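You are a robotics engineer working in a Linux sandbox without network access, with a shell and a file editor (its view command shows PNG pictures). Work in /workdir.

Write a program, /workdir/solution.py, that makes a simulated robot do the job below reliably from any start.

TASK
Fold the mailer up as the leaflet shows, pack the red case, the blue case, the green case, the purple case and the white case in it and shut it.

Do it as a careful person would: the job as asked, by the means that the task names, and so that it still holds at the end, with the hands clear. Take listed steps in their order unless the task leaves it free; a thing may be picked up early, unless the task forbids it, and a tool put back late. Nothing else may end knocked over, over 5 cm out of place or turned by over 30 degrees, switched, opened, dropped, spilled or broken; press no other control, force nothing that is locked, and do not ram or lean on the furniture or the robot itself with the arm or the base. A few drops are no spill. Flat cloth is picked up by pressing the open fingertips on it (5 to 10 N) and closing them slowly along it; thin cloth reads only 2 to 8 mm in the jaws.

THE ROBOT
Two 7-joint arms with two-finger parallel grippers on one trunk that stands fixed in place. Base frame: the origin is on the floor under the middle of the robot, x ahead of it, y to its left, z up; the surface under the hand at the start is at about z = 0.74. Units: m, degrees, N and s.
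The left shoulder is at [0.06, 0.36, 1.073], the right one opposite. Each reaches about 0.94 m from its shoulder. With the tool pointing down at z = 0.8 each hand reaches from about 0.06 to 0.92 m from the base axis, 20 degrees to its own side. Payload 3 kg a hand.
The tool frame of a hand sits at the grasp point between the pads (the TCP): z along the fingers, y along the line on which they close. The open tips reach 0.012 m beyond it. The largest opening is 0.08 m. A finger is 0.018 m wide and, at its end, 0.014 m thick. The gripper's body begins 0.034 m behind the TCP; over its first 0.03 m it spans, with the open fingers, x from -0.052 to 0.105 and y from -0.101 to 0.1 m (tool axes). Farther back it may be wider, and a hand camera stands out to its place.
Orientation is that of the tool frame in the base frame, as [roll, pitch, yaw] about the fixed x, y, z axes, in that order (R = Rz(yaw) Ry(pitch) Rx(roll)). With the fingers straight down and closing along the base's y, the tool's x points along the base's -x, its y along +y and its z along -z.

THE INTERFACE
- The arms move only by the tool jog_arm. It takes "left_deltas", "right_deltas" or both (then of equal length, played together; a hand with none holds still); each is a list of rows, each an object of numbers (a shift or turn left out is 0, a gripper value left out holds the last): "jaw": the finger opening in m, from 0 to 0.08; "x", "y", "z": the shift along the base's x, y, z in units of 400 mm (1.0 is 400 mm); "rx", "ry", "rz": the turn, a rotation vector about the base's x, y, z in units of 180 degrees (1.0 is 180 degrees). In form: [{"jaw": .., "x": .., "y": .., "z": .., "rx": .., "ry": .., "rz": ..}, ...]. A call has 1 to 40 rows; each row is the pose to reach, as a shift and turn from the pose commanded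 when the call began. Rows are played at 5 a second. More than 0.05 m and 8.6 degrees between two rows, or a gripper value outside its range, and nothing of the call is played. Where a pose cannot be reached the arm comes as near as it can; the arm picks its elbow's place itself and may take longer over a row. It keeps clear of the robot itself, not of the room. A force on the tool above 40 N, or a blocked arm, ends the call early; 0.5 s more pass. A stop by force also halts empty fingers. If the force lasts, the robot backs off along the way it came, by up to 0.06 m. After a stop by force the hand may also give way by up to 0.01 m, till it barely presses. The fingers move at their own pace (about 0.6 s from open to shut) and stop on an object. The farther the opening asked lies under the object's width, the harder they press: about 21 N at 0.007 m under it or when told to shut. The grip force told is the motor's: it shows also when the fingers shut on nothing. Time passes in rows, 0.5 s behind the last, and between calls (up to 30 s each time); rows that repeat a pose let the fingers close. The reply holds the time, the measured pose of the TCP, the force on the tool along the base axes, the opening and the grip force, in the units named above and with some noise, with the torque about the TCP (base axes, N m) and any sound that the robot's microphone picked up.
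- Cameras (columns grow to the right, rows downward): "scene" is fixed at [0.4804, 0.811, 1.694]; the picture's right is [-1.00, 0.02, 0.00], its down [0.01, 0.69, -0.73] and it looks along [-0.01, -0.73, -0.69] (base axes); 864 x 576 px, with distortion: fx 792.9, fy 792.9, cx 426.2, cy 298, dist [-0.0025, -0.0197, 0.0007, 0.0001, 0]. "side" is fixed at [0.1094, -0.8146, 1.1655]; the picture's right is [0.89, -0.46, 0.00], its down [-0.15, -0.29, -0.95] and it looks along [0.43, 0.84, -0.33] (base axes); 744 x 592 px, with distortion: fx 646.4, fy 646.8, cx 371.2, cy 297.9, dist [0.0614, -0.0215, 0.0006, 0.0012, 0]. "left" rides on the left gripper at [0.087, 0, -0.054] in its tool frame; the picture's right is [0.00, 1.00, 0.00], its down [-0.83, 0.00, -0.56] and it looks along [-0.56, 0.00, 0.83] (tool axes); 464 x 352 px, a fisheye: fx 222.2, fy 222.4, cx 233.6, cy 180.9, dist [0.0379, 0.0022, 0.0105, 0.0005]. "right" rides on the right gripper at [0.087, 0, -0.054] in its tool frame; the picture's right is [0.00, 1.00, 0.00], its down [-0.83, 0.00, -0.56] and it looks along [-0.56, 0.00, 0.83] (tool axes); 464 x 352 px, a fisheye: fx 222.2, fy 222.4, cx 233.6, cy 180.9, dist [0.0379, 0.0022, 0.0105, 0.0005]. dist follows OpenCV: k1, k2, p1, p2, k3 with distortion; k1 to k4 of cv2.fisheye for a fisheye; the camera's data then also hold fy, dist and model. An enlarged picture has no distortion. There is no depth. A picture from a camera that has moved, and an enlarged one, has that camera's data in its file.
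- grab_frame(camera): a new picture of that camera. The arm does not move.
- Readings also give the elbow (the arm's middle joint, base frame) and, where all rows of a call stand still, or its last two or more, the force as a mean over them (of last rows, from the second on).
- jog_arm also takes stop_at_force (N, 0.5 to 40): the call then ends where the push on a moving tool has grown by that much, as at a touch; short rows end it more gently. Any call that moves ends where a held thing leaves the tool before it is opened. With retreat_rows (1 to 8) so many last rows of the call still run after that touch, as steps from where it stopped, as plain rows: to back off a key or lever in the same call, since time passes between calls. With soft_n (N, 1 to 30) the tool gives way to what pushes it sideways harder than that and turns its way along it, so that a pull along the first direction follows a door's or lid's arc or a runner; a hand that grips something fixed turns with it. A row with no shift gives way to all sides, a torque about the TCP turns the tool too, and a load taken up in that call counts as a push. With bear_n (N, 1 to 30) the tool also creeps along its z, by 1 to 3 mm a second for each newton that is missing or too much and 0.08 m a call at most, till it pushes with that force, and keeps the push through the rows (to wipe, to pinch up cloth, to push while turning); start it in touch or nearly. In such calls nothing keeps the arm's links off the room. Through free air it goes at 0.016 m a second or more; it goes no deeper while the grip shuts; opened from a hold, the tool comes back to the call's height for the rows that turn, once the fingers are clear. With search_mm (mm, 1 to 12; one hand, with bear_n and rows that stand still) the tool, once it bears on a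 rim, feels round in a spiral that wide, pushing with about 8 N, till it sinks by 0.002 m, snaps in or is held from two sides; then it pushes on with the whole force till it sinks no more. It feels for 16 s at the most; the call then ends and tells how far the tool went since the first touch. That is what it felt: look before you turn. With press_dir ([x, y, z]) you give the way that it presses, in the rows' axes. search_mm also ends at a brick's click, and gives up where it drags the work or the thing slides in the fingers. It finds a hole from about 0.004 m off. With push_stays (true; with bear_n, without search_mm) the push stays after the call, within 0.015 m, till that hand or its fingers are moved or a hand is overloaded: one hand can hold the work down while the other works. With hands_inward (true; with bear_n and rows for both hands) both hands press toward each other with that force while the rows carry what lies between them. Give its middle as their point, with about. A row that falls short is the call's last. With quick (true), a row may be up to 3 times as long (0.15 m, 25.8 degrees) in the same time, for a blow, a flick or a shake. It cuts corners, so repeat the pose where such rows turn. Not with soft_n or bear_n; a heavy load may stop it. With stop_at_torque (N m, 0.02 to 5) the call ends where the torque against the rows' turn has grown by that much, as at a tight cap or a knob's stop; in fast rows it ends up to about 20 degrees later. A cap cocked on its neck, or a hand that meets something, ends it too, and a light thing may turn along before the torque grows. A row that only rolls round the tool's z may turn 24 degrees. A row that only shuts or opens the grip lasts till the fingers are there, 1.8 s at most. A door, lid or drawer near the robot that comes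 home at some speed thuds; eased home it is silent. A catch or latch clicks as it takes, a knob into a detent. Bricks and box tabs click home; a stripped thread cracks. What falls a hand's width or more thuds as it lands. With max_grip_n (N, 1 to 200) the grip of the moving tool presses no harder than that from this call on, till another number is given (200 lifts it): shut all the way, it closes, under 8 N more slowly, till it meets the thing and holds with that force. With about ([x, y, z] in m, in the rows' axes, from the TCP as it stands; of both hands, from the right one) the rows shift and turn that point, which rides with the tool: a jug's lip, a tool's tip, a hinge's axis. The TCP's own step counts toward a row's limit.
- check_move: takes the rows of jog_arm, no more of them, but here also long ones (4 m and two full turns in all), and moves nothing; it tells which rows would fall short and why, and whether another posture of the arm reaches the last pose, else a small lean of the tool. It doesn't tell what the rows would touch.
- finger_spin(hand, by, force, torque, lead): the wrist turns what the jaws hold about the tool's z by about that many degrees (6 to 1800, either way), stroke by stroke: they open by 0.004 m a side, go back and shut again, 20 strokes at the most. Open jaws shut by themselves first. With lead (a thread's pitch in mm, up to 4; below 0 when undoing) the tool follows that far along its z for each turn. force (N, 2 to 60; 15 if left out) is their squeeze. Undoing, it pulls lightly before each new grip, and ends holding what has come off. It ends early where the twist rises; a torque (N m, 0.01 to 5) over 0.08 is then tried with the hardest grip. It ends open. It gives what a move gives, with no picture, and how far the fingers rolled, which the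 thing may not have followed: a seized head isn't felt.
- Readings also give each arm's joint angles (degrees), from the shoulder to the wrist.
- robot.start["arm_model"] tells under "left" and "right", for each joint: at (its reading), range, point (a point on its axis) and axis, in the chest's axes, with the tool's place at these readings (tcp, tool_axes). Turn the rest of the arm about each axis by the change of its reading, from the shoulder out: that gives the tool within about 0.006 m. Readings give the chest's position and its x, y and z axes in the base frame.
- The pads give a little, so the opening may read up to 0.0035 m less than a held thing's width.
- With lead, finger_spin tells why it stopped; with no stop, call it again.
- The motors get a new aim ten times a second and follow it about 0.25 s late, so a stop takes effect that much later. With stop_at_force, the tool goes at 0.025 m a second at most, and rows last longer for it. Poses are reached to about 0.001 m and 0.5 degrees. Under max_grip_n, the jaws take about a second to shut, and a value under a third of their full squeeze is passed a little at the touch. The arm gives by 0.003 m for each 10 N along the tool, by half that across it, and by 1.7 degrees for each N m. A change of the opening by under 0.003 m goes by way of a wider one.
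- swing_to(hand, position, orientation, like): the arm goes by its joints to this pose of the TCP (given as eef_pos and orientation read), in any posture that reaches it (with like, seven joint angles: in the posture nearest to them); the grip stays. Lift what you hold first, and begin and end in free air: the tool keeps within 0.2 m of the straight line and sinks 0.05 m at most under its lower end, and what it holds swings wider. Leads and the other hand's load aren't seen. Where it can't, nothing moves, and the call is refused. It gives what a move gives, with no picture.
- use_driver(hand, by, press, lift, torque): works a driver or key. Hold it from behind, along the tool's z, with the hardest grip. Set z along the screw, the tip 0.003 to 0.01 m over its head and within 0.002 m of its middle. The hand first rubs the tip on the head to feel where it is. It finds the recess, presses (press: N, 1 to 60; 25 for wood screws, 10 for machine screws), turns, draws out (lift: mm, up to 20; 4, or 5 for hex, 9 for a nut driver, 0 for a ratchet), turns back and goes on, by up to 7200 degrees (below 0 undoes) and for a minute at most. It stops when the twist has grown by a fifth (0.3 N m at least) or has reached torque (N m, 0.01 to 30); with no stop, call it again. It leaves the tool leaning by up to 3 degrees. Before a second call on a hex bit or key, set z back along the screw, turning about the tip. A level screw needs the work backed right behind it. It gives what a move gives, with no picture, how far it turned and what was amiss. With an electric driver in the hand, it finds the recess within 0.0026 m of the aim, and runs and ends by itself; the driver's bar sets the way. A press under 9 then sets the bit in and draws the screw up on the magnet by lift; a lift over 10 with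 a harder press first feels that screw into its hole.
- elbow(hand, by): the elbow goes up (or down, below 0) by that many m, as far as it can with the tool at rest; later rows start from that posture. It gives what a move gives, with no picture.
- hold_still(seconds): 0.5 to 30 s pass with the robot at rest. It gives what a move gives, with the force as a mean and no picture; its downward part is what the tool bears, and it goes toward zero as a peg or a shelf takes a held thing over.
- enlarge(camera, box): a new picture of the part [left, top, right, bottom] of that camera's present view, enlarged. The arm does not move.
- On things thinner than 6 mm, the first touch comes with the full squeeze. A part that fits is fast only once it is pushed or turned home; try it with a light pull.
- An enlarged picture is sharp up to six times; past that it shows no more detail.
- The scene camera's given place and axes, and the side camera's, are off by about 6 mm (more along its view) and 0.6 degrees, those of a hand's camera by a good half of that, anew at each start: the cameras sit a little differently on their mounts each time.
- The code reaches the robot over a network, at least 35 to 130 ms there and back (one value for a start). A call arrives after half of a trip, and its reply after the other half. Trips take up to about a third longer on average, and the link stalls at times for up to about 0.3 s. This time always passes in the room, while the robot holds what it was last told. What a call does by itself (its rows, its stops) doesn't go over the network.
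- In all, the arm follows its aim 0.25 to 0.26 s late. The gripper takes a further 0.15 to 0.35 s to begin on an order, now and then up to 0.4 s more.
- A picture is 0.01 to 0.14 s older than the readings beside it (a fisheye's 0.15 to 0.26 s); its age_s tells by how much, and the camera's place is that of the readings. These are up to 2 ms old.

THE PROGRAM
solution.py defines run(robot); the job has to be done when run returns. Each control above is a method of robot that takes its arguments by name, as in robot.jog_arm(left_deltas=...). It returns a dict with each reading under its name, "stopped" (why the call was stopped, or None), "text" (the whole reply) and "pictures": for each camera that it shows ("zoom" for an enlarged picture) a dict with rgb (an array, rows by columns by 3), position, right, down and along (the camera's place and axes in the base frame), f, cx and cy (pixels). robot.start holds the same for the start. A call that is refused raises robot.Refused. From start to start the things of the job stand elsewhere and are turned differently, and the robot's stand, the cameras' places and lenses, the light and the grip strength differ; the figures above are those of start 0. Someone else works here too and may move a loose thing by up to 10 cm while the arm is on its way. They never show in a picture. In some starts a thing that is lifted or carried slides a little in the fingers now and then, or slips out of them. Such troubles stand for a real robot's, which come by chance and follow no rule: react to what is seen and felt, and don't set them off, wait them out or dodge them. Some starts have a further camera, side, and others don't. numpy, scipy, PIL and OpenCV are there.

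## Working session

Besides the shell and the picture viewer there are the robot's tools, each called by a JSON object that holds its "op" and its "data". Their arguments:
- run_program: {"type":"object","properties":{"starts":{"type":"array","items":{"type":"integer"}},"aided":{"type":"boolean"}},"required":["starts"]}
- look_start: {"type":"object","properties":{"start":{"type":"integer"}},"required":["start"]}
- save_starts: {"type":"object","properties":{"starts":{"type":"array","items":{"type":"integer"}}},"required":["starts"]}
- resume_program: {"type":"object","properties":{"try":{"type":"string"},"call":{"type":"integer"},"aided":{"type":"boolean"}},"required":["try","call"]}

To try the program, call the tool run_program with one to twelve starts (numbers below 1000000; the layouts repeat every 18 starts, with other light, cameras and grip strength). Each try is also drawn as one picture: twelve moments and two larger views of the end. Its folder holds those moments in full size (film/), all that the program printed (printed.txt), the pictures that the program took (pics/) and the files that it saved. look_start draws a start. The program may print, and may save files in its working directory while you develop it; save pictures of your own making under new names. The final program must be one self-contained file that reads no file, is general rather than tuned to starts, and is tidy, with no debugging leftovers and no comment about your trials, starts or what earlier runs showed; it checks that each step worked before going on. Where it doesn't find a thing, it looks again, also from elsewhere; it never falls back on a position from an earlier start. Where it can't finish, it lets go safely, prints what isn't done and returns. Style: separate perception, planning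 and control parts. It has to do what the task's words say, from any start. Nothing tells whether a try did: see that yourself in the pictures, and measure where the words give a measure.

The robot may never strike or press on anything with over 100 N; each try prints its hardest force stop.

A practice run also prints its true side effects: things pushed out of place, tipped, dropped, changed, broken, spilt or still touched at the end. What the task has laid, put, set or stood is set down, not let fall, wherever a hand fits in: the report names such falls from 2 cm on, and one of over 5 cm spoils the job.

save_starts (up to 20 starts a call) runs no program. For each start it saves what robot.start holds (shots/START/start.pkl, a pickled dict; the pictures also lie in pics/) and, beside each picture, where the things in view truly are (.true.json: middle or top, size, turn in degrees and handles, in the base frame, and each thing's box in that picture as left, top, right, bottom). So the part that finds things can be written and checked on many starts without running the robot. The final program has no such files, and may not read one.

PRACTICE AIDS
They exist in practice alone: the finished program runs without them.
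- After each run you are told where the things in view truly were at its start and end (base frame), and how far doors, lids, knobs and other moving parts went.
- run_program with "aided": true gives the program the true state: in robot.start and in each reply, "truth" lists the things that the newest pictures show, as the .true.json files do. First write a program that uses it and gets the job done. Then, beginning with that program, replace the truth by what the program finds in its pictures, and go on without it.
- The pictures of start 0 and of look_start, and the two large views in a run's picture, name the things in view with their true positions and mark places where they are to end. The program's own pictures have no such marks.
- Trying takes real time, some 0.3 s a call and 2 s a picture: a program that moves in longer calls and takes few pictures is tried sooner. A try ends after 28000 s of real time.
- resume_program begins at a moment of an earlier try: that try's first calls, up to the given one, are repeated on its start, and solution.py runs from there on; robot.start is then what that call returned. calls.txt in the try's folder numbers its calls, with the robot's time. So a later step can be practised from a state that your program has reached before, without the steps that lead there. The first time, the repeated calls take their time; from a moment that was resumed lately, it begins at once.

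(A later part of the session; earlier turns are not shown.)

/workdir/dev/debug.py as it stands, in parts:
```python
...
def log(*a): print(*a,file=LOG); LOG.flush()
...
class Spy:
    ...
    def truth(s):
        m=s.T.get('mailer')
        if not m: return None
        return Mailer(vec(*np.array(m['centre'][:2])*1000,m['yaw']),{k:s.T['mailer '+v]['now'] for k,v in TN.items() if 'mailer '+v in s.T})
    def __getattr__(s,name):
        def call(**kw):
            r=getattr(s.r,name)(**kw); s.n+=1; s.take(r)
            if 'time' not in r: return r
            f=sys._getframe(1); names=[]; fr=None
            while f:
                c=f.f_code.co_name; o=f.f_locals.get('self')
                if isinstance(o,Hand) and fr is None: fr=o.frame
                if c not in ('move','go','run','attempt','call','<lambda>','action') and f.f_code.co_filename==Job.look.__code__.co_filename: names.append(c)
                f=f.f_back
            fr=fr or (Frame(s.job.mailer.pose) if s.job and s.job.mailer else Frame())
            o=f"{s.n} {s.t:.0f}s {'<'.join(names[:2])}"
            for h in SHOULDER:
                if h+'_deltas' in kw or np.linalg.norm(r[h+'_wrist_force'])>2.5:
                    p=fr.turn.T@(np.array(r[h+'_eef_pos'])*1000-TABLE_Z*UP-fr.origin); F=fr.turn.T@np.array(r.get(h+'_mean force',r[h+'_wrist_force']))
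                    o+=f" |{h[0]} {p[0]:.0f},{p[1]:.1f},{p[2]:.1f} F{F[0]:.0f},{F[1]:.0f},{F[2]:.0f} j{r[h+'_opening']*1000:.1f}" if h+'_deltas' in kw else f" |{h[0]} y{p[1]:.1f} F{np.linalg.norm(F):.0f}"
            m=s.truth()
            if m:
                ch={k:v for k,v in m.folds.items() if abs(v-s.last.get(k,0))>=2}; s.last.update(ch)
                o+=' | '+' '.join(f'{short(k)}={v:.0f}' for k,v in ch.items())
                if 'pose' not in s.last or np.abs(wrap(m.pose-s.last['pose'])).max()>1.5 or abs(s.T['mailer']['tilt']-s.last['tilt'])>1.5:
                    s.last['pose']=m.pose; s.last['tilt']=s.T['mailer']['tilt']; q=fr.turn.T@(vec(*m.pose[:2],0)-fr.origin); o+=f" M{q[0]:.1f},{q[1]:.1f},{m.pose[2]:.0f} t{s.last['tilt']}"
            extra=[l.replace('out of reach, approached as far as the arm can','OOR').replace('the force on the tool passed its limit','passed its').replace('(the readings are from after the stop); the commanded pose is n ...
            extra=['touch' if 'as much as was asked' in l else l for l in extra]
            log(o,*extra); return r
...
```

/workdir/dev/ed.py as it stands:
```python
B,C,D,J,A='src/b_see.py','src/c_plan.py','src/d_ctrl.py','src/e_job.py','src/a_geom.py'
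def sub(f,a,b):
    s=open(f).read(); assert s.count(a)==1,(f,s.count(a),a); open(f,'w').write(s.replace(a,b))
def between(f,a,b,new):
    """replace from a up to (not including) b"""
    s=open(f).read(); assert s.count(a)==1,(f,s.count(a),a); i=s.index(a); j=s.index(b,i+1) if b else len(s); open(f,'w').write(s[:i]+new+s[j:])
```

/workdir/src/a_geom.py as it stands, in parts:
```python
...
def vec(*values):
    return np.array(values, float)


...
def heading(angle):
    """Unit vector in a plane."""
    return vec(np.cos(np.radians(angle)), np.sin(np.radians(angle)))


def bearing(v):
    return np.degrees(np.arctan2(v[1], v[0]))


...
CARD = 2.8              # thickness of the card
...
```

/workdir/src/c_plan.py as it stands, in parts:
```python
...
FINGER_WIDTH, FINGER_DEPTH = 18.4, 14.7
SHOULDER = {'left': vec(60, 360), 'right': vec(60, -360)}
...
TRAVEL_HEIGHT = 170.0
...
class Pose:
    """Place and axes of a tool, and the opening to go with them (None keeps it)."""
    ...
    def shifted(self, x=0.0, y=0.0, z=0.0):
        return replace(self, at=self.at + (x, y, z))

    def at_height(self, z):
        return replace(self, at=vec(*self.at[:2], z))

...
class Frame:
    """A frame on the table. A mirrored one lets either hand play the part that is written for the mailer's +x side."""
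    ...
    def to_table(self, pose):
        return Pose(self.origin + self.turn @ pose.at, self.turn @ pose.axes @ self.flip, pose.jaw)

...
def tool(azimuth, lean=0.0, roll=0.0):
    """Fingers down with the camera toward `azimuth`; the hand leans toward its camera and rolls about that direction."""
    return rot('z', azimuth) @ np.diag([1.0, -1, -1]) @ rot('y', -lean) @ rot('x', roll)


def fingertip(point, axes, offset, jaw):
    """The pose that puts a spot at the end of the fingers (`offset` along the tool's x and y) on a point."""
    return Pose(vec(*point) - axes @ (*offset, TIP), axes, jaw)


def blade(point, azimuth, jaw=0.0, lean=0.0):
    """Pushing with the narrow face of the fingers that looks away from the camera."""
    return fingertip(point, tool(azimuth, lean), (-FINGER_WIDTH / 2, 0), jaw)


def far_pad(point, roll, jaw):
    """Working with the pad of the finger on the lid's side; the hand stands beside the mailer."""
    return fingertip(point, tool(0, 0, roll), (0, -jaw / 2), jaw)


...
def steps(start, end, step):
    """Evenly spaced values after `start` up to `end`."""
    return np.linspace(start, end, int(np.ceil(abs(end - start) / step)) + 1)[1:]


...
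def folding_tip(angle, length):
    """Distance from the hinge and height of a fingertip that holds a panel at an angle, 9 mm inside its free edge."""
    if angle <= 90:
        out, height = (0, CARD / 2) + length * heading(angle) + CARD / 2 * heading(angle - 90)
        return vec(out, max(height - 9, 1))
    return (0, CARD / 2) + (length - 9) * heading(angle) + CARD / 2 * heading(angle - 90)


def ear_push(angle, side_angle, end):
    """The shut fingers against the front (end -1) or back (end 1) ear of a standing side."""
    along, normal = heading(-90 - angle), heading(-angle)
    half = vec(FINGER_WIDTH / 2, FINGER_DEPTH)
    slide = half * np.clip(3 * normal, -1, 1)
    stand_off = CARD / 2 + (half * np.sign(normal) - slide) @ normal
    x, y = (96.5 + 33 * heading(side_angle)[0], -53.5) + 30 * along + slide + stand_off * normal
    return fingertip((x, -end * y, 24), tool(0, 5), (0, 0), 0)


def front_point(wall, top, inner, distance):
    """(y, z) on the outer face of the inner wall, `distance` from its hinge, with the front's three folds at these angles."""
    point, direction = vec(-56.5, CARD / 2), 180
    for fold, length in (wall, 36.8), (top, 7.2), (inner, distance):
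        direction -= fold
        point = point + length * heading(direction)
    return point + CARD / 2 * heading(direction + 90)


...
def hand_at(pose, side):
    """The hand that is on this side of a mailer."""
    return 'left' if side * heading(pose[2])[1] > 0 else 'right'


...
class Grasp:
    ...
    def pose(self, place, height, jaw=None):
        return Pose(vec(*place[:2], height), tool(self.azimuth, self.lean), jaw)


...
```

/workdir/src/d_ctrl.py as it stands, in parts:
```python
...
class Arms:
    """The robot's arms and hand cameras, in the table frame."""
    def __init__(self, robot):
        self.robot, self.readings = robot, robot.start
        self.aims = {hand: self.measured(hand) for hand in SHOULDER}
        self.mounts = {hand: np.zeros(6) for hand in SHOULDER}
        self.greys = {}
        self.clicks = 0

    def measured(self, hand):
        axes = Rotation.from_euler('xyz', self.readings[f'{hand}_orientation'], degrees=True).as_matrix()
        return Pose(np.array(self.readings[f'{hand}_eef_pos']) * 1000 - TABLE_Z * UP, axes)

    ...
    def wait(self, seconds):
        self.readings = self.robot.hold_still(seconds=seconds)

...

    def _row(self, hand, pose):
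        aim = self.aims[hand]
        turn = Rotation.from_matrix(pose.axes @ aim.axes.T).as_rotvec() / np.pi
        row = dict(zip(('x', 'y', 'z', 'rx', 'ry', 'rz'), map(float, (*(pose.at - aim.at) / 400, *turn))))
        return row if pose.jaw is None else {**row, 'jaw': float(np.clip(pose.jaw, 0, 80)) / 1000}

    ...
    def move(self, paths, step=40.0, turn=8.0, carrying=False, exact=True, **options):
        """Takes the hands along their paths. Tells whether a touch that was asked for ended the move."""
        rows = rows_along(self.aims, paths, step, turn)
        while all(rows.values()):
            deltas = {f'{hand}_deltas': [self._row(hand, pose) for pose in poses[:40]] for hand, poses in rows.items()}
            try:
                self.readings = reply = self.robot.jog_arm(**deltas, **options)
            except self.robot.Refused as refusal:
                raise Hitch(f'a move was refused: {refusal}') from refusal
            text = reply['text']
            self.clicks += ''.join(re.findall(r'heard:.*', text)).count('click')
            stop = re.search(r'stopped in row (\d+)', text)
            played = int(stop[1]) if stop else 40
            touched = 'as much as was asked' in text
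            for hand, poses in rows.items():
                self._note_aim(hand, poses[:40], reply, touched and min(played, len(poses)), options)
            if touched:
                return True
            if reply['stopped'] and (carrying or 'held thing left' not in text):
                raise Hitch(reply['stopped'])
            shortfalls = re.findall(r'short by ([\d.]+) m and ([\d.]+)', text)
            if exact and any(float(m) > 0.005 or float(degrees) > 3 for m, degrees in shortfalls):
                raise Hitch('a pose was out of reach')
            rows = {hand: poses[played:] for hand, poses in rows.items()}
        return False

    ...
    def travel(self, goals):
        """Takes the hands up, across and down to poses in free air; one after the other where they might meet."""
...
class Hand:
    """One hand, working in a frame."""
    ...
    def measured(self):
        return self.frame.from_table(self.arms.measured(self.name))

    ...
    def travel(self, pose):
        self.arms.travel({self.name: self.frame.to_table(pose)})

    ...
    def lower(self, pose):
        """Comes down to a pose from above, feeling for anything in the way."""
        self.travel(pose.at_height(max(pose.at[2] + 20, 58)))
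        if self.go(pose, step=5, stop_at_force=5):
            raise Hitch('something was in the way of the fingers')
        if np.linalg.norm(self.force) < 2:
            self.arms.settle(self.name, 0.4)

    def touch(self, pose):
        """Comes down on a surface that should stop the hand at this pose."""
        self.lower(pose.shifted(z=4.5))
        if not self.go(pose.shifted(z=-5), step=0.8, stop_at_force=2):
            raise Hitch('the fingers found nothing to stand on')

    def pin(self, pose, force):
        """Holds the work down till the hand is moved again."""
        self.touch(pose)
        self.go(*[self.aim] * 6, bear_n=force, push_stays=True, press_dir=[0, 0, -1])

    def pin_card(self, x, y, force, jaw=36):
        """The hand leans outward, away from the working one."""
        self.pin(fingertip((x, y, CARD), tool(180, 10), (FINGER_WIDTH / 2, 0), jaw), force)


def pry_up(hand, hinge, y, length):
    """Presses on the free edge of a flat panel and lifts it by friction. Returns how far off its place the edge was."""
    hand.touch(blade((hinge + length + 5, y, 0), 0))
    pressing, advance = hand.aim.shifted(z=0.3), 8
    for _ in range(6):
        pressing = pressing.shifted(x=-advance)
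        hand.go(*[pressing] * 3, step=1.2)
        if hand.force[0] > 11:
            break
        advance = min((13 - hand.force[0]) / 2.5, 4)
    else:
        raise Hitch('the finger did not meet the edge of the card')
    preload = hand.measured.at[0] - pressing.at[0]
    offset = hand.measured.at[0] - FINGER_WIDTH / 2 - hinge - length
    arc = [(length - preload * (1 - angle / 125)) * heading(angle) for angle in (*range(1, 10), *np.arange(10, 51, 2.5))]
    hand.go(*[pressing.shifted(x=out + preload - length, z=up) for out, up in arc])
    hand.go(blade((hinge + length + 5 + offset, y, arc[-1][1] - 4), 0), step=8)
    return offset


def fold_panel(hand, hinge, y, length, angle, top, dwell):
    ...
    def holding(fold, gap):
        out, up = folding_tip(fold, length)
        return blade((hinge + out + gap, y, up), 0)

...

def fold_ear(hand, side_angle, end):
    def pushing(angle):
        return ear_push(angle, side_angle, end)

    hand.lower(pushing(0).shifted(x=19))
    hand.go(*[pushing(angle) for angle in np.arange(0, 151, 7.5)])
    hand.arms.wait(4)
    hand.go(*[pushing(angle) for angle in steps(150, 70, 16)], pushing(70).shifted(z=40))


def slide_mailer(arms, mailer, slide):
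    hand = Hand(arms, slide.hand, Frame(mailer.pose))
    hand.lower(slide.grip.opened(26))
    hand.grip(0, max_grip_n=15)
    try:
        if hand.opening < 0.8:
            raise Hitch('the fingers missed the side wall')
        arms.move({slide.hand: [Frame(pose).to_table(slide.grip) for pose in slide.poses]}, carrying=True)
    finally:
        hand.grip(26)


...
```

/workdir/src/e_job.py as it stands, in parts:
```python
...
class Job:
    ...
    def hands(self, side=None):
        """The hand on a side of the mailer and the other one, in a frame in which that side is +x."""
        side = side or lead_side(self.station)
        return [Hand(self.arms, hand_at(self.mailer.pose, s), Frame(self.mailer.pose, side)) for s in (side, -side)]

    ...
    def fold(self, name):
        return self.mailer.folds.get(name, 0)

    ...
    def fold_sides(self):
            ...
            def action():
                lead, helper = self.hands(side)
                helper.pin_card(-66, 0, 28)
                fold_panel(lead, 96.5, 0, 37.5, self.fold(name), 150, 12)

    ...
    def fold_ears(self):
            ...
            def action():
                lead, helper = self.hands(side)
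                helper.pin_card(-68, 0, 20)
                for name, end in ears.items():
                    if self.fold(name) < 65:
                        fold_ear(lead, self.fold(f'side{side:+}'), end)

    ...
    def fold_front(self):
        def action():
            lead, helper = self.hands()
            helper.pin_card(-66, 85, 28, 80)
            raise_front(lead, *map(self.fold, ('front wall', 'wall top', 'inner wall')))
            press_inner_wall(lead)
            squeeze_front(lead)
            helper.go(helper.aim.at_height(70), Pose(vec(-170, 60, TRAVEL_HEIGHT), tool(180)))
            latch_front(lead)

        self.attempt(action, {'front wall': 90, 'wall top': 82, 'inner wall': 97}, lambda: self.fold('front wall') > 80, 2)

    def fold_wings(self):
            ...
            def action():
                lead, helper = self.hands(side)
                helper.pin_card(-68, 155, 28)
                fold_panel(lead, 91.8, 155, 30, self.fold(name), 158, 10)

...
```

{"op": "resume_program", "data": {"try": "059_start0", "call": 109, "aided": true}}

```text
start 0: the program ran to its end; ended at 287 s after 55 calls; force stops 1, the hardest at 40 N; side effects: parcel right side is still touched; parcel right back ear is still touched; picture: runs/061_start0/film.png
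truly, at the start (base frame, m): mailer middle [0.489, -0.114, 0.741], turned -69.0 degrees; red case middle [0.492, 0.09, 0.753], turned -16.0 degrees; mailer inside top [0.49, -0.113, 0.743], turned -69.0 degrees; blue case middle [0.728, 0.063, 0.753], turned -87.0 degrees; green case middle [0.41, 0.102, 0.753], turned -126.0 degrees; purple case middle [0.701, -0.251, 0.753], turned 151.0 degrees; white case middle [0.586, -0.29, 0.753], turned -14.0 degrees; wooden cloth tray middle [0.564, -0.42, 0.76], turned -90.0 degrees; casting flask middle [0.734, 0.38, 0.816], turned 90.0 degrees; mailer right side middle [0.53, -0.221, 0.741], turned to 0.0 degrees (shut 90.0, open 0.0); mailer right front ear middle [0.459, -0.248, 0.741], turned to 0.0 degrees (shut 90.0, open 0.0); mailer right back ear middle [0.599, -0.194, 0.741], turned to 0.0 degrees (shut 90.0, open 0.0); mailer left lid wing middle [0.589, 0.037, 0.741], turned to 0.0 degrees (shut 90.0, open 0.0); claw ring pattern middle [0.561, 0.387, 0.766], turned -99.0 degrees; mailer right lid wing middle [0.664, -0.159, 0.741], turned to 0.0 degrees (shut 90.0, open 0.0); mailer left back ear middle [0.517, 0.02, 0.741], turned to 0.0 degrees (shut 90.0, open 0.0)
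truly, at the end (base frame, m): mailer middle [0.418, -0.039, 0.743], turned -90.0 degrees; red case middle [0.487, 0.129, 0.753], turned -1.0 degrees; mailer inside top [0.42, -0.039, 0.744], turned -90.0 degrees; blue case middle [0.728, 0.063, 0.753], turned -87.0 degrees; green case middle [0.398, 0.129, 0.753], turned 178.0 degrees; purple case middle [0.701, -0.251, 0.753], turned 151.0 degrees; white case middle [0.586, -0.29, 0.753], turned -14.0 degrees; mailer right back ear middle [0.49, -0.127, 0.761], turned to 32.1 degrees (shut 90.0, open 0.0); mailer right side middle [0.419, -0.138, 0.761], turned to 82.8 degrees (shut 90.0, open 0.0); mailer left front ear middle [0.342, 0.075, 0.745], turned to 0.4 degrees (shut 90.0, open 0.0); mailer left side middle [0.418, 0.076, 0.743], turned to 0.5 degrees (shut 90.0, open 0.0); mailer back wall middle [0.494, -0.039, 0.741], turned to 1.6 degrees (shut 90.0, open 0.0); mailer right front ear middle [0.355, -0.119, 0.765], turned to 60.3 degrees (shut 90.0, open 0.0); mailer right lid wing middle [0.566, -0.144, 0.742], turned to 0.0 degrees (shut 90.0, open 0.0); mailer front wall middle [0.343, -0.039, 0.745], turned to -0.0 degrees (shut 90.0, open 0.0); mailer wall top middle [0.321, -0.04, 0.745], turned to -0.0 degrees (shut 90.0, open 0.0)
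truly, parts that move: mailer right side turns from 90 (shut) to 0 (open) degrees: 0 at the start, 0 to 145.8 on the way, 82.8 at the end; mailer right front ear turns from 90 (shut) to 0 (open) degrees: 0 at the start, -27.9 to 106.9 on the way, 60.3 at the end; mailer right back ear turns from 90 (shut) to 0 (open) degrees: 0 at the start, -27.9 to 32.2 on the way, 32.1 at the end; mailer left lid wing turns from 90 (shut) to 0 (open) degrees: 0 at the start, 0 to 0.2 on the way, 0.2 at the end; mailer right lid wing turns from 90 (shut) to 0 (open) degrees: 0 at the start, 0 to 0.1 on the way, 0 at the end; mailer left back ear turns from 90 (shut) to 0 (open) degrees: 0 at the start, 0 to 0.2 on the way, 0.2 at the end; mailer back wall turns from 90 (shut) to 0 (open) degrees: -0 at the start, -0 to 1.6 on the way, 1.6 at the end; mailer lid turns from 90 (shut) to 0 (open) degrees: -0 at the start, -0.1 to -0 on the way, -0 at the end
```

```bash
cd /workdir && cat runs/061*/log.txt | cut -c1-420
```

```text
as is    60   75   30   75 pin [ 44.  20. -10. 143.  47.  16. -98.] [ 205. -240. 1342.] lead [  3.  16.  34. 154. -27.  12. -30.] [ 208.  306. 1359.]
left 0.1    65   75   30   75 pin [ 44.  20. -10. 143.  47.  16. -98.] [ 205. -240. 1342.] lead [ 24.  13.  18. 155.  -4.  10. -47.] [ 181.  276. 1363.]
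left -0.03    65   75   30   75 pin [ 44.  20. -11. 143.  46.  16. -98.] [ 203. -242. 1339.] lead [-22.  26.  54. 150. -58.  21.  -8.] [ 258.  368. 1338.]
left -0.05    65   75   30   75 pin [ 44.  21. -11. 143.  46.  16. -98.] [ 201. -240. 1343.] lead [-37.  42.  67. 148. -75.  35.   1.] [ 294.  440. 1286.]
left -0.05    65   75   30   75 pin [ 44.  21. -11. 143.  46.  16. -98.] [ 201. -240. 1343.] lead [-43.  55.  72. 147. -83.  47.   4.] [ 316.  486. 1237.]
left 0.2    65   75   30   75 pin [ 44.  21. -11. 143.  46.  16. -98.] [ 201. -240. 1343.] lead [  8.  15.  31. 154. -21.  11. -34.] [ 204.  298. 1363.]
right 0.1    65   75   30   75 pin [ 44.  21. -11. 143.  46.  16. -98.] [ 201. -240. 1343.] lead [  8.  15.  30. 154. -22.  11. -34.] [ 204.  298. 1360.]
right -0.03    55   85   70   80 pin [  84.   32.  -49.  140.   72.   32. -113.] [ 144. -154. 1313.] lead [  8.  15.  30. 154. -22.  11. -34.] [ 203.  299. 1361.]
right -0.05    70   90   80   95 pin [  98.   46.  -63.  139.   84.   46. -117.] [  99.  -99. 1267.] lead [  8.  15.  30. 154. -22.  11. -34.] [ 203.  299. 1361.]
right -0.05    85   95   80  100 pin [ 105.   58.  -70.  138.   90.   58. -118.] [  63.  -70. 1220.] lead [  8.  15.  30. 154. -22.  11. -34.] [ 203.  293. 1357.]
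right 0.2    60   65   ok   65 pin [ 32.  20.   0. 144.  38.  12. -92.] [ 218. -260. 1338.] lead [  8.  15.  30. 154. -22.  11. -34.] [ 203.  293. 1357.]
time: 286.5
left_eef_pos: [0.349, 0.0695, 0.8056]
left_orientation: [180.0, 4.3, 87.3]
left_wrist_force: [0.5, 0.9, 0.6]
left_moment: [-0.03, -0.02, 0.0]
left_opening: 0.0
left_grasp_force: 16.2
left_joint angles: [8.1, 14.9, 30.5, 154.5, -21.6, 10.9, -34.0]
left_elbow: [0.2032, 0.2928, 1.3571]
right_eef_pos: [0.4616, -0.1322, 0.7888]
right_orientation: [-179.4, 9.6, -92.5]
right_wrist_force: [0.5, 0.2, 10.4]
right_moment: [-0.02, -0.27, -0.04]
right_opening: 0.0357
right_grasp_force: 0.1
right_joint angles: [32.4, 20.4, 0.5, 144.2, 38.2, 11.8, -91.9]
right_elbow: [0.218, -0.2595, 1.3378]
right hand out of reach, approached as far as the arm can: row 1
chest position: [-0.0002, -0.0001, 1.0729]
chest axes: [[1.0, 0.0, 0.0002], [0.0, 1.0, 0.0], [-0.0002, 0.0, 1.0]]
stops so far: 1, the hardest at 40 N
{'left': {'at': [12.76, 13.74, 4.23, 101.35, -1.11, 64.94, 17.36], 'range': [[-164.0, 164.0], [-99.0, 99.0], [-164.0, 164.0], [6.0, 174.0], [-164.0, 164.0], [-33.0, 179.0], [-209.0, 119.0]], 'point': [[0.06, 0.36, 0.0], [0.06, 0.36, 0.0], [0.1332, 0.3434, 0.307], [0.2098, 0.3198, 0.2874], [0.5757, 0.2073, 0.1995], [0.5757, 0.2073, 0.1995], [0.6597, 0.1811, 0.0925]], 'axis': [[0.0, 0.0, -1.0], [0.2209, 0.9753, 0.0], [
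```

```bash
cd /workdir && cat > x/near2.py <<'EOF'
def run(robot):
    A=Arms(robot)
    F=Frame((427,-64.9,-92),-1); lead,pin='left','right'
    def probe(tag):
        o=''
        for dy,z in (-88,25),(-45,25),(45,25),(-65,75):
            xs=np.arange(150,20,-5.); P=[Pose(vec(170,dy,z+100),tool(0,2))]+[Pose(vec(x,dy,z+100),tool(0,2)) for x in xs]
            r=robot.check_move(**{lead+'_deltas':[A._row(lead,F.to_table(p)) for p in P]})['text']
            m=re.search(r'rows? (\d+)',r); o+=f' {xs[max(0,int(m[1])-2)]:4.0f}' if m and 'other arm' in r else '   ok' if not m else '    ?'
        log(tag,o,'pin',np.round(A.readings[pin+'_joint angles']),np.round(np.array(A.readings[pin+'_elbow'])*1000),'lead',np.round(A.readings[lead+'_joint angles']))
    def sync(r): A.readings=r; A.aims={h:A.measured(h) for h in SHOULDER}
    sync(robot.hold_still(seconds=.5))
    def go(lean,x=-61):
        A.travel({pin:F.to_table(Pose(vec(x,0,116),tool(180,lean),36)),lead:F.to_table(Pose(vec(170,0,182),tool(0),0))}); probe(f'lean {lean} x {x}')
    for lean in 10,0,20,10: go(lean)
    r=A.readings; j=list(r[pin+'_joint angles'])
    sync(robot.swing_to(hand=pin,position=r[pin+'_eef_pos'],orientation=r[pin+'_orientation'],like=[-20,30,55,145,-60,25,j[6]+60])); probe('swung')
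    for lean in 10,0,20,10: go(lean)
    A.travel({pin:Pose(vec(600,-300,300),tool(180))}); go(10)
    A.travel({pin:Pose(vec(750,-100,200),tool(270))}); go(10)
    A.travel({pin:Pose(vec(450,-150,200),tool(130))}); go(10)
    sync(robot.elbow(hand=pin,by=-0.04)); probe('elbow')
    A.travel({pin:Pose(vec(600,-300,300),tool(180))}); go(10)
EOF
./mk dev 0 x/near2.py
```

```text
(no output)
```

{"op": "resume_program", "data": {"try": "059_start0", "call": 109}}

```text
start 0: the program ran to its end; ended at 327 s after 75 calls; force stops 0; side effects: none; picture: runs/062_start0/film.png
truly, at the start (base frame, m): mailer middle [0.489, -0.114, 0.741], turned -69.0 degrees; red case middle [0.492, 0.09, 0.753], turned -16.0 degrees; mailer inside top [0.49, -0.113, 0.743], turned -69.0 degrees; blue case middle [0.728, 0.063, 0.753], turned -87.0 degrees; green case middle [0.41, 0.102, 0.753], turned -126.0 degrees; purple case middle [0.701, -0.251, 0.753], turned 151.0 degrees; white case middle [0.586, -0.29, 0.753], turned -14.0 degrees; wooden cloth tray middle [0.564, -0.42, 0.76], turned -90.0 degrees; casting flask middle [0.734, 0.38, 0.816], turned 90.0 degrees; mailer right side middle [0.53, -0.221, 0.741], turned to 0.0 degrees (shut 90.0, open 0.0); mailer right front ear middle [0.459, -0.248, 0.741], turned to 0.0 degrees (shut 90.0, open 0.0); mailer right back ear middle [0.599, -0.194, 0.741], turned to 0.0 degrees (shut 90.0, open 0.0); mailer left lid wing middle [0.589, 0.037, 0.741], turned to 0.0 degrees (shut 90.0, open 0.0); claw ring pattern middle [0.561, 0.387, 0.766], turned -99.0 degrees; mailer right lid wing middle [0.664, -0.159, 0.741], turned to 0.0 degrees (shut 90.0, open 0.0); mailer left back ear middle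 [0.517, 0.02, 0.741], turned to 0.0 degrees (shut 90.0, open 0.0)
truly, at the end (base frame, m): mailer middle [0.419, -0.039, 0.741], turned -90.0 degrees; red case middle [0.487, 0.129, 0.753], turned -1.0 degrees; mailer inside top [0.421, -0.039, 0.743], turned -90.0 degrees; blue case middle [0.728, 0.063, 0.753], turned -87.0 degrees; green case middle [0.398, 0.129, 0.753], turned 178.0 degrees; purple case middle [0.701, -0.251, 0.753], turned 151.0 degrees; white case middle [0.586, -0.29, 0.753], turned -14.0 degrees; mailer right side middle [0.418, -0.137, 0.76], turned to 84.5 degrees (shut 90.0, open 0.0); mailer right back ear middle [0.49, -0.126, 0.761], turned to 32.2 degrees (shut 90.0, open 0.0); mailer right front ear middle [0.354, -0.117, 0.762], turned to 60.3 degrees (shut 90.0, open 0.0); mailer back wall middle [0.494, -0.039, 0.742], turned to 0.3 degrees (shut 90.0, open 0.0); mailer front wall middle [0.344, -0.038, 0.741], turned to -0.0 degrees (shut 90.0, open 0.0); mailer wall top middle [0.322, -0.038, 0.741], turned to -0.0 degrees (shut 90.0, open 0.0); mailer right lid wing middle [0.566, -0.145, 0.742], turned to 0.0 degrees (shut 90.0, open 0.0); mailer left side middle [0.42, 0.076, 0.742], turned to 0.5 degrees (shut 90.0, open 0.0); mailer inner wall middle [0.3, -0.038, 0.741], turned to -0.0 degrees (shut 90.0, open 0.0)
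truly, parts that move: mailer right side turns from 90 (shut) to 0 (open) degrees: 0 at the start, 0 to 85.6 on the way, 84.5 at the end; mailer right front ear turns from 90 (shut) to 0 (open) degrees: 0 at the start, 0 to 60.3 on the way, 60.3 at the end; mailer right back ear turns from 90 (shut) to 0 (open) degrees: 0 at the start, 0 to 32.2 on the way, 32.2 at the end; mailer left lid wing turns from 90 (shut) to 0 (open) degrees: 0 at the start, 0 to 0.2 on the way, 0.2 at the end; mailer right lid wing turns from 90 (shut) to 0 (open) degrees: 0 at the start, 0 to 0 on the way, 0 at the end; mailer left back ear turns from 90 (shut) to 0 (open) degrees: 0 at the start, 0 to 0.2 on the way, 0.2 at the end; mailer left front ear turns from 90 (shut) to 0 (open) degrees: 0.4 at the start, 0.4 to 0.4 on the way, 0.4 at the end; mailer left side turns from 90 (shut) to 0 (open) degrees: 0.5 at the start, 0.5 to 0.5 on the way, 0.5 at the end
```

```bash
cd /workdir && cat runs/062*/log.txt | cut -c1-220
```

```text
lean 10 x -61    60   50   ok   60 pin [ 52.   7. -17. 152.  34.  18. -84.] [ 151. -280. 1377.] lead [-19.  -3.  54. 146.   5.  36. -62.]
lean 0 x -61    45   ok   ok   40 pin [ 50.   6. -16. 150.   3.  24. -58.] [ 151. -291. 1378.] lead [-19.  -3.  54. 146.   4.  36. -61.]
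lean 20 x -61    45   50   ok   55 pin [  55.    6.  -21.  151.   59.   21. -109.] [ 148. -287. 1380.] lead [-21.  -3.  56. 146.   5.  36. -61.]
lean 10 x -61    55   45   ok   55 pin [ 51.   5. -17. 152.  30.  19. -82.] [ 145. -290. 1379.] lead [-21.  -3.  56. 146.   5.  36. -61.]
swung    ok   ok   ok   ok pin [-50.  24.  72. 151. -38.  21. -33.] [ 218. -424. 1354.] lead [-21.  -3.  56. 146.   5.  36. -61.]
lean 10 x -61    ok   ok   ok   ok pin [-49.  22.  71. 152. -36.  21. -34.] [ 213. -419. 1355.] lead [-23.  -4.  58. 146.   6.  36. -62.]
lean 0 x -61    ok   ok   ok   ok pin [-40.  18.  67. 148. -35.  29. -30.] [ 206. -382. 1364.] lead [-22.  -4.  57. 146.   5.  36. -62.]
lean 20 x -61    ok   ok   ok   ok pin [-53.  26.  71. 155. -29.  11. -45.] [ 217. -445. 1346.] lead [-26.  -4.  60. 146.   6.  36. -62.]
lean 10 x -61    ok   ok   ok   ok pin [-47.  19.  70. 153. -28.  18. -40.] [ 207. -400. 1364.] lead [-25.  -4.  60. 146.   6.  36. -62.]
lean 10 x -61    ok   ok   ok   ok pin [-46.  19.  69. 152. -29.  19. -39.] [ 208. -404. 1360.] lead [-24.  -4.  59. 146.   5.  36. -61.]
lean 10 x -61    ok   ok   ok   ok pin [-43.  17.  67. 153. -21.  18. -45.] [ 201. -387. 1368.] lead [-27.  -4.  62. 146.   6.  36. -62.]
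lean 10 x -61    ok   ok   ok   ok pin [-41.  15.  66. 153. -16.  17. -48.] [ 192. -376. 1373.] lead [-28.  -4.  63. 146.   6.  36. -62.]
elbow    ok   ok   ok   ok pin [-54.  31.  74. 150. -51.  26. -23.] [ 230. -460. 1333.] lead [-28.  -4.  63. 146.   6.  36. -62.]
lean 10 x -61    ok   ok   ok   ok pin [-53.  30.  74. 150. -49.  26. -25.] [ 230. -459. 1335.] lead [-26.  -4.  61. 146.   6.  36. -62.]
```

```bash
cd /workdir && cat > /tmp/e.py <<'EOF'
exec(open('dev/ed.py').read())
between(C,"def blade(","def far_pad(",'''def blade(point, jaw=0.0):
    """Pushing with the narrow face of the shut fingers that looks away from the camera."""
    return fingertip(point, tool(0, 2, 0.7), (-FINGER_WIDTH / 2, 0), jaw)


''')
between(C,"def ear_push(","def front_point(",'''def ear_push(angle, end):
    """A corner of the shut fingers low against the front (end -1) or back (end 1) ear of a standing side; it rolls, not slides."""
    along, normal = heading(-90 - angle), heading(-angle)
    corner = vec(FINGER_WIDTH / 2 if angle > 90 else -FINGER_WIDTH / 2, FINGER_DEPTH)
    distance = np.interp(angle, (0, 25), (28, 39)) - FINGER_WIDTH * (angle > 90)
    x, y = (96.5, -53.5) + distance * along + CARD / 2 * normal - corner
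    return fingertip((x, -end * y, 12), tool(0, 2), (0, 0), 0)


''')
s=open(D).read()
s=s.replace("blade((hinge + length + 5, y, 0), 0)","blade((hinge + length + 5, y, 0.8))").replace("blade((hinge + length + 5 + offset, y, arc[-1][1] - 4), 0)","blade((hinge + length + 5 + offset, y, arc[-1][1] - 4))").replace("blade((hinge + out + gap, y, up), 0)","blade((hinge + out + gap, y, up))")
open(D,'w').write(s)
sub(C,"max(height - 9, 1))","max(height - 9, 1.8))")
between(D,"def fold_ear(","def slide_mailer(",'''def fold_ear(hand, end):
    hand.lower(ear_push(0, end).shifted(x=19))
    hand.go(*[ear_push(angle, end) for angle in np.arange(0, 151, 7.5)])
    hand.arms.wait(4)
    hand.go(*[ear_push(angle, end) for angle in steps(150, 70, 16)], ear_push(70, end).shifted(z=50))


''')
sub(D,"        self.clicks = 0\n","        self.clicks = 0\n        self.pinned = None      # the hand that holds the mailer down, the mailer's frame and that frame's place from the hand\n")
sub(D,"    def _row(self",'''    def spread_elbow(self, hand):
        """In free air, swings an elbow outward, which turns the wrist away from the other arm."""
        to_hand, to_elbow = self.aims[hand].at[:2] - SHOULDER[hand], 1000 * vec(*self.readings[f'{hand}_elbow'][:2]) - SHOULDER[hand]
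        if np.sign(SHOULDER[hand][1]) * to_elbow @ heading(bearing(to_hand) + 90) < 70:
            like = np.add(self.readings[f'{hand}_joint angles'], (-50, 15, 50, 0, -45, 0, 35))
            with suppress(self.robot.Refused):
                self.readings = self.robot.swing_to(hand=hand, position=self.readings[f'{hand}_eef_pos'],
                                                    orientation=self.readings[f'{hand}_orientation'], like=like.tolist())
            self.aims[hand] = self.measured(hand)

    def _follow_pin(self, moved):
        """The mailer goes with the hand that holds it down, which yields a little."""
        if self.pinned:
            hand, frame, offset = self.pinned
            if hand in moved:
                self.pinned = None
            else:
                frame.origin[:2] = self.measured(hand).at[:2] + offset

    def _row(self''')
sub(D,"            if touched:\n                return True","            self._follow_pin(() if 'bear_n' in options else paths)\n            if touched:\n                return True")
between(D,"    def pin(self","def pry_up(",'''    def pin(self, pose, force):
        """Holds the work down till the hand is moved again."""
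        self.travel(pose.at_height(TRAVEL_HEIGHT))
        self.arms.spread_elbow(self.name)
        self.touch(pose)
        self.arms.pinned = self.name, self.frame, self.frame.origin[:2] - self.arms.measured(self.name).at[:2]
        self.go(*[self.aim] * 9, bear_n=force, push_stays=True, press_dir=[0, 0, -1])

    def pin_card(self, y, force, jaw=56):
        """The hand leans outward, away from the working one."""
        self.pin(fingertip((-72, y, CARD), tool(180, 8), (FINGER_WIDTH / 2, 0), jaw), force)


''')
sub(J,"        return [Hand(self.arms, hand_at(self.mailer.pose, s), Frame(self.mailer.pose, side)) for s in (side, -side)]","        frame = Frame(self.mailer.pose, side)\n        return [Hand(self.arms, hand_at(self.mailer.pose, s), frame) for s in (side, -side)]")
sub(J,"pin_card(-66, 0, 28)","pin_card(0, 28)"); sub(J,"pin_card(-68, 0, 20)","pin_card(0, 20)"); sub(J,"pin_card(-66, 85, 28, 80)","pin_card(85, 28, 80)"); sub(J,"pin_card(-68, 155, 28)","pin_card(155, 28, 40)")
sub(J,"self.fold(name), 150, 12)","self.fold(name), 160, 12)")
sub(J,"fold_ear(lead, self.fold(f'side{side:+}'), end)","fold_ear(lead, end)")
sub(J,"lambda: self.fold('front wall') > 80, 2)","lambda: self.fold('front wall') > 80, 1)")
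sub('dev/debug.py',"            m=s.truth()\n            if m:\n                ch=","            if name=='swing_to' or 'other arm' in r['text']: o+=' J'+str([np.round(r[h+'_joint angles']).astype(int).tolist() for h in SHOULDER])\n            m=s.truth()\n            if m:\n                ch=")
EOF
python3 /tmp/e.py && grep -n "blade(" src/* && ./mk dev 8
```

```text
src/c_plan.py:60:def blade(point, jaw=0.0):
src/d_ctrl.py:212:    hand.touch(blade((hinge + length + 5, y, 0.8)))
src/d_ctrl.py:226:    hand.go(blade((hinge + length + 5 + offset, y, arc[-1][1] - 4)), step=8)
src/d_ctrl.py:234:        return blade((hinge + out + gap, y, up))
```

{"op": "run_program", "data": {"starts": [0,3,4,13], "aided": true}}

```text
start 0: the program ran to its end; ended at 276 s after 120 calls; force stops 0; side effects: none; picture: runs/063_start0/film.png
truly, at the start (base frame, m): mailer middle [0.489, -0.114, 0.741], turned -69.0 degrees; red case middle [0.492, 0.09, 0.753], turned -16.0 degrees; mailer inside top [0.49, -0.113, 0.743], turned -69.0 degrees; blue case middle [0.728, 0.063, 0.753], turned -87.0 degrees; green case middle [0.41, 0.102, 0.753], turned -126.0 degrees; purple case middle [0.701, -0.251, 0.753], turned 151.0 degrees; white case middle [0.586, -0.29, 0.753], turned -14.0 degrees; wooden cloth tray middle [0.564, -0.42, 0.76], turned -90.0 degrees; casting flask middle [0.734, 0.38, 0.816], turned 90.0 degrees; mailer right side middle [0.53, -0.221, 0.741], turned to 0.0 degrees (shut 90.0, open 0.0); mailer right front ear middle [0.459, -0.248, 0.741], turned to 0.0 degrees (shut 90.0, open 0.0); mailer right back ear middle [0.599, -0.194, 0.741], turned to 0.0 degrees (shut 90.0, open 0.0); mailer left lid wing middle [0.589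, 0.037, 0.741], turned to 0.0 degrees (shut 90.0, open 0.0); claw ring pattern middle [0.561, 0.387, 0.766], turned -99.0 degrees; mailer right lid wing middle [0.664, -0.159, 0.741], turned to 0.0 degrees (shut 90.0, open 0.0); mailer left back ear middle [0.517, 0.02, 0.741], turned to 0.0 degrees (shut 90.0, open 0.0)
truly, at the end (base frame, m): mailer middle [0.427, -0.069, 0.741], turned -93.0 degrees; red case middle [0.488, 0.129, 0.753], turned -2.0 degrees; mailer inside top [0.429, -0.069, 0.743], turned -93.0 degrees; blue case middle [0.728, 0.063, 0.753], turned -87.0 degrees; green case middle [0.398, 0.129, 0.753], turned 178.0 degrees; purple case middle [0.701, -0.251, 0.753], turned 151.0 degrees; white case middle [0.586, -0.29, 0.753], turned -14.0 degrees; mailer left back ear middle [0.502, 0.036, 0.761], turned to -38.7 degrees (shut 90.0, open 0.0); mailer left side middle [0.431, 0.026, 0.76], turned to 93.7 degrees (shut 90.0, open 0.0); mailer right back ear middle [0.494, -0.183, 0.757], turned to -28.4 degrees (shut 90.0, open 0.0); mailer right side middle [0.422, -0.17, 0.76], turned to 77.9 degrees (shut 90.0, open 0.0); mailer left front ear middle [0.361, 0.043, 0.761], turned to -38.7 degrees (shut 90.0, open 0.0); mailer right front ear middle [0.349, -0.177, 0.757], turned to -28.8 degrees (shut 90.0, open 0.0); mailer right lid wing middle [0.57, -0.181, 0.742], turned to 0.0 degrees (shut 90.0, open 0.0); mailer left lid wing middle [0.579, 0.029, 0.742], turned to -0.0 degrees (shut 90.0, open 0.0); mailer back wall middle [0.502, -0.073, 0.742], turned to 0.1 degrees (shut 90.0, open 0.0)
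truly, parts that move: mailer right side turns from 90 (shut) to 0 (open) degrees: 0 at the start, 0 to 155.4 on the way, 77.9 at the end; mailer right front ear turns from 90 (shut) to 0 (open) degrees: 0 at the start, -62.8 to 0 on the way, -28.8 at the end; mailer right back ear turns from 90 (shut) to 0 (open) degrees: 0 at the start, -62.8 to 0.1 on the way, -28.4 at the end; mailer left lid wing turns from 90 (shut) to 0 (open) degrees: 0 at the start, 0 to 0 on the way, -0 at the end; mailer right lid wing turns from 90 (shut) to 0 (open) degrees: 0 at the start, 0 to 0 on the way, 0 at the end; mailer left back ear turns from 90 (shut) to 0 (open) degrees: 0 at the start, -68.9 to 0.2 on the way, -38.7 at the end; mailer back wall turns from 90 (shut) to 0 (open) degrees: -0 at the start, -0.2 to 0.2 on the way, 0.1 at the end; mailer lid turns from 90 (shut) to 0 (open) degrees: -0 at the start, -0.1 to -0 on the way, -0 at the end
Looking again: something was in the way of the fingers
Looking again: something was in the way of the fingers
Looking again: something was in the way of the fingers
Looking again: something was in the way of the fingers
FAILED it did not work in 4 tries

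start 3: the program ran to its end; ended at 290 s after 129 calls; force stops 0; side effects: none; picture: runs/063_start3/film.png
truly, at the start (base frame, m): mailer middle [0.48, 0.032, 0.741], turned 105.0 degrees; red case middle [0.535, 0.22, 0.753], turned 174.0 degrees; mailer inside top [0.478, 0.031, 0.743], turned 105.0 degrees; blue case middle [0.721, 0.057, 0.753], turned -71.0 degrees; green case middle [0.665, 0.14, 0.753], turned 166.0 degrees; purple case middle [0.594, -0.278, 0.753], turned 117.0 degrees; white case middle [0.696, -0.177, 0.753], turned -125.0 degrees; casting flask middle [0.734, 0.38, 0.816], turned 90.0 degrees; claw ring pattern middle [0.561, 0.387, 0.766], turned -99.0 degrees; claw ring pattern middle [0.561, 0.429, 0.766], turned -87.0 degrees; claw ring pattern middle [0.561, 0.471, 0.766], turned -95.0 degrees; drilled block middle [0.584, 0.45, 0.747], turned -90.0 degrees; crest ring pattern middle [0.607, 0.513, 0.766], turned -83.0 degrees; mailer right front ear middle [0.524, 0.162, 0.741], turned to 0.0 degrees (shut 90.0, open 0.0); claw ring pattern middle [0.561, 0.513, 0.766], turned -83.0 degrees; wooden cloth tray middle [0.564, -0.42, 0.76], turned -90.0 degrees
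truly, at the end (base frame, m): mailer middle [0.43, -0.044, 0.741], turned -90.0 degrees; red case middle [0.535, 0.22, 0.753], turned 174.0 degrees; mailer inside top [0.432, -0.044, 0.743], turned -90.0 degrees; blue case middle [0.721, 0.057, 0.753], turned -71.0 degrees; green case middle [0.665, 0.14, 0.753], turned 166.0 degrees; purple case middle [0.594, -0.278, 0.753], turned 117.0 degrees; white case middle [0.713, -0.195, 0.753], turned -90.0 degrees; mailer left back ear middle [0.5, 0.066, 0.76], turned to -38.9 degrees (shut 90.0, open 0.0); mailer right back ear middle [0.501, -0.156, 0.757], turned to -37.9 degrees (shut 90.0, open 0.0); mailer left side middle [0.43, 0.052, 0.76], turned to 89.8 degrees (shut 90.0, open 0.0); mailer right side middle [0.431, -0.144, 0.76], turned to 80.2 degrees (shut 90.0, open 0.0); mailer left front ear middle [0.359, 0.066, 0.76], turned to -38.9 degrees (shut 90.0, open 0.0); mailer right front ear middle [0.359, -0.157, 0.757], turned to -36.1 degrees (shut 90.0, open 0.0); mailer left lid wing middle [0.577, 0.062, 0.742], turned to 0.0 degrees (shut 90.0, open 0.0); mailer right lid wing middle [0.579, -0.149, 0.742], turned to 0.1 degrees (shut 90.0, open 0.0); mailer back wall middle [0.506, -0.044, 0.742], turned to 0.1 degrees (shut 90.0, open 0.0)
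truly, parts that move: mailer right front ear turns from 90 (shut) to 0 (open) degrees: 0 at the start, -68.3 to 0 on the way, -36.1 at the end; mailer left front ear turns from 90 (shut) to 0 (open) degrees: -0 at the start, -69.3 to -0 on the way, -38.9 at the end; mailer inner wall turns from 90 (shut) to 0 (open) degrees: 0 at the start, 0 to 0 on the way, -0 at the end; mailer wall top turns from 90 (shut) to 0 (open) degrees: -0 at the start, -0 to -0 on the way, -0 at the end; mailer left side turns from 90 (shut) to 0 (open) degrees: 0 at the start, 0 to 157.4 on the way, 89.8 at the end; mailer front wall turns from 90 (shut) to 0 (open) degrees: -0 at the start, -0 to 0.3 on the way, 0.3 at the end; mailer right side turns from 90 (shut) to 0 (open) degrees: 0 at the start, 0 to 157.1 on the way, 80.2 at the end; mailer left back ear turns from 90 (shut) to 0 (open) degrees: 0 at the start, -69.2 to 0.2 on the way, -38.9 at the end
Looking again: something was in the way of the fingers
Looking again: something was in the way of the fingers
Looking again: something was in the way of the fingers
Looking again: something was in the way of the fingers
FAILED it did not work in 4 tries

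start 4: the program ran to its end; ended at 240 s after 105 calls; force stops 0; side effects: none; picture: runs/063_start4/film.png
truly, at the start (base frame, m): mailer middle [0.547, 0.011, 0.741], turned -76.0 degrees; red case middle [0.559, 0.287, 0.753], turned -109.0 degrees; mailer inside top [0.549, 0.012, 0.743], turned -76.0 degrees; blue case middle [0.748, 0.236, 0.753], turned 63.0 degrees; green case middle [0.633, 0.238, 0.753], turned -141.0 degrees; purple case middle [0.435, -0.18, 0.753], turned -25.0 degrees; white case middle [0.752, -0.123, 0.753], turned 8.0 degrees; mailer right back ear middle [0.647, -0.083, 0.741], turned to 0.0 degrees (shut 90.0, open 0.0); mailer right side middle [0.575, -0.101, 0.741], turned to 0.0 degrees (shut 90.0, open 0.0); mailer right lid wing middle [0.716, -0.056, 0.741], turned to 0.0 degrees (shut 90.0, open 0.0); wooden cloth tray middle [0.564, -0.32, 0.76], turned -90.0 degrees; mailer right front ear middle [0.501, -0.118, 0.741], turned to 0.0 degrees (shut 90.0, open 0.0); mailer back wall middle [0.621, 0.029, 0.741], turned to -0.0 degrees (shut 90.0, open 0.0); mailer lid middle [0.689, 0.045, 0.741], turned to -0.0 degrees (shut 90.0, open 0.0); casting flask middle [0.734, 0.48, 0.816], turned 90.0 degrees; mailer lid flap middle [0.752, 0.061, 0.741], turned to 0.0 degrees (shut 90.0, open 0.0)
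truly, at the end (base frame, m): mailer middle [0.434, 0.036, 0.741], turned -90.0 degrees; red case middle [0.559, 0.287, 0.753], turned -109.0 degrees; mailer inside top [0.436, 0.036, 0.743], turned -90.0 degrees; blue case middle [0.748, 0.236, 0.753], turned 63.0 degrees; green case middle [0.633, 0.238, 0.753], turned -141.0 degrees; purple case middle [0.435, -0.18, 0.753], turned -25.0 degrees; white case middle [0.752, -0.123, 0.753], turned 8.0 degrees; mailer left back ear middle [0.503, 0.146, 0.76], turned to -39.0 degrees (shut 90.0, open 0.0); mailer right back ear middle [0.505, -0.076, 0.757], turned to -36.1 degrees (shut 90.0, open 0.0); mailer left side middle [0.433, 0.133, 0.76], turned to 89.7 degrees (shut 90.0, open 0.0); mailer right side middle [0.435, -0.064, 0.76], turned to 79.6 degrees (shut 90.0, open 0.0); mailer left front ear middle [0.363, 0.147, 0.76], turned to -39.0 degrees (shut 90.0, open 0.0); mailer right front ear middle [0.362, -0.075, 0.758], turned to -28.9 degrees (shut 90.0, open 0.0); mailer left lid wing middle [0.581, 0.142, 0.742], turned to 0.1 degrees (shut 90.0, open 0.0); mailer right lid wing middle [0.582, -0.068, 0.742], turned to 0.1 degrees (shut 90.0, open 0.0); mailer back wall middle [0.509, 0.036, 0.742], turned to 0.1 degrees (shut 90.0, open 0.0)
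truly, parts that move: mailer right back ear turns from 90 (shut) to 0 (open) degrees: 0 at the start, -65.8 to 0.1 on the way, -36.1 at the end; mailer right side turns from 90 (shut) to 0 (open) degrees: 0 at the start, 0 to 156.4 on the way, 79.6 at the end; mailer right lid wing turns from 90 (shut) to 0 (open) degrees: 0 at the start, 0 to 0.1 on the way, 0.1 at the end; mailer right front ear turns from 90 (shut) to 0 (open) degrees: 0 at the start, -65.9 to 0 on the way, -28.9 at the end; mailer back wall turns from 90 (shut) to 0 (open) degrees: -0 at the start, -0.2 to 0.2 on the way, 0.1 at the end; mailer lid turns from 90 (shut) to 0 (open) degrees: -0 at the start, -0.1 to 0.1 on the way, 0.1 at the end; mailer lid flap turns from 90 (shut) to 0 (open) degrees: 0 at the start, 0 to 0 on the way, 0 at the end; mailer left back ear turns from 90 (shut) to 0 (open) degrees: 0 at the start, -69.3 to 0.1 on the way, -39 at the end
Looking again: something was in the way of the fingers
Looking again: something was in the way of the fingers
Looking again: something was in the way of the fingers
Looking again: something was in the way of the fingers
FAILED it did not work in 4 tries

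start 13: the program ran to its end; ended at 263 s after 115 calls; force stops 0; side effects: none; picture: runs/063_start13/film.png
truly, at the start (base frame, m): mailer middle [0.659, -0.095, 0.741], turned -107.0 degrees; red case middle [0.594, 0.107, 0.753], turned -44.0 degrees; mailer inside top [0.661, -0.095, 0.743], turned -107.0 degrees; blue case middle [0.77, 0.106, 0.753], turned -120.0 degrees; green case middle [0.7, 0.118, 0.753], turned -161.0 degrees; purple case middle [0.859, -0.291, 0.753], turned -78.0 degrees; white case middle [0.731, -0.323, 0.753], turned -137.0 degrees; mailer right side middle [0.625, -0.205, 0.741], turned to 0.0 degrees (shut 90.0, open 0.0); mailer right back ear middle [0.696, -0.227, 0.741], turned to 0.0 degrees (shut 90.0, open 0.0); mailer right front ear middle [0.552, -0.182, 0.741], turned to 0.0 degrees (shut 90.0, open 0.0); mailer right lid wing middle [0.769, -0.239, 0.741], turned to 0.0 degrees (shut 90.0, open 0.0); mailer left front ear middle [0.62, 0.037, 0.741], turned to 0.0 degrees (shut 90.0, open 0.0); wooden cloth tray middle [0.714, -0.47, 0.76], turned -90.0 degrees; mailer back wall middle [0.731, -0.117, 0.741], turned to -0.0 degrees (shut 90.0, open 0.0); mailer front wall middle [0.587, -0.073, 0.741], turned to -0.0 degrees (shut 90.0, open 0.0); mailer wall top middle [0.566, -0.066, 0.741], turned to -0.0 degrees (shut 90.0, open 0.0)
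truly, at the end (base frame, m): mailer middle [0.587, -0.085, 0.741], turned -91.0 degrees; red case middle [0.594, 0.107, 0.753], turned -44.0 degrees; mailer inside top [0.589, -0.085, 0.743], turned -91.0 degrees; blue case middle [0.784, 0.12, 0.753], turned -117.0 degrees; green case middle [0.7, 0.118, 0.753], turned -161.0 degrees; purple case middle [0.859, -0.291, 0.753], turned -78.0 degrees; white case middle [0.731, -0.323, 0.753], turned -137.0 degrees; mailer left back ear middle [0.661, 0.02, 0.76], turned to -25.2 degrees (shut 90.0, open 0.0); mailer right back ear middle [0.656, -0.198, 0.757], turned to -35.9 degrees (shut 90.0, open 0.0); mailer left side middle [0.588, 0.012, 0.76], turned to 89.9 degrees (shut 90.0, open 0.0); mailer right side middle [0.586, -0.185, 0.76], turned to 79.5 degrees (shut 90.0, open 0.0); mailer left front ear middle [0.515, 0.022, 0.76], turned to -25.2 degrees (shut 90.0, open 0.0); mailer right front ear middle [0.513, -0.196, 0.757], turned to -33.7 degrees (shut 90.0, open 0.0); mailer right lid wing middle [0.733, -0.192, 0.742], turned to 0.0 degrees (shut 90.0, open 0.0); mailer left lid wing middle [0.736, 0.018, 0.742], turned to -0.0 degrees (shut 90.0, open 0.0); mailer back wall middle [0.662, -0.086, 0.742], turned to 0.1 degrees (shut 90.0, open 0.0)
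truly, parts that move: mailer right side turns from 90 (shut) to 0 (open) degrees: 0 at the start, 0 to 157.8 on the way, 79.5 at the end; mailer right back ear turns from 90 (shut) to 0 (open) degrees: 0 at the start, -70.3 to 0.1 on the way, -35.9 at the end; mailer right front ear turns from 90 (shut) to 0 (open) degrees: 0 at the start, -70.4 to 0 on the way, -33.7 at the end; mailer right lid wing turns from 90 (shut) to 0 (open) degrees: 0 at the start, 0 to 0 on the way, 0 at the end; mailer left front ear turns from 90 (shut) to 0 (open) degrees: 0 at the start, -50.1 to 0 on the way, -25.2 at the end; mailer back wall turns from 90 (shut) to 0 (open) degrees: -0 at the start, -0 to 0.2 on the way, 0.1 at the end; mailer front wall turns from 90 (shut) to 0 (open) degrees: -0 at the start, -0 to 0.2 on the way, 0.2 at the end; mailer wall top turns from 90 (shut) to 0 (open) degrees: -0 at the start, -0 to -0 on the way, -0 at the end
Looking again: something was in the way of the fingers
Looking again: something was in the way of the fingers
Looking again: something was in the way of the fingers
Looking again: something was in the way of the fingers
FAILED it did not work in 4 tries
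```

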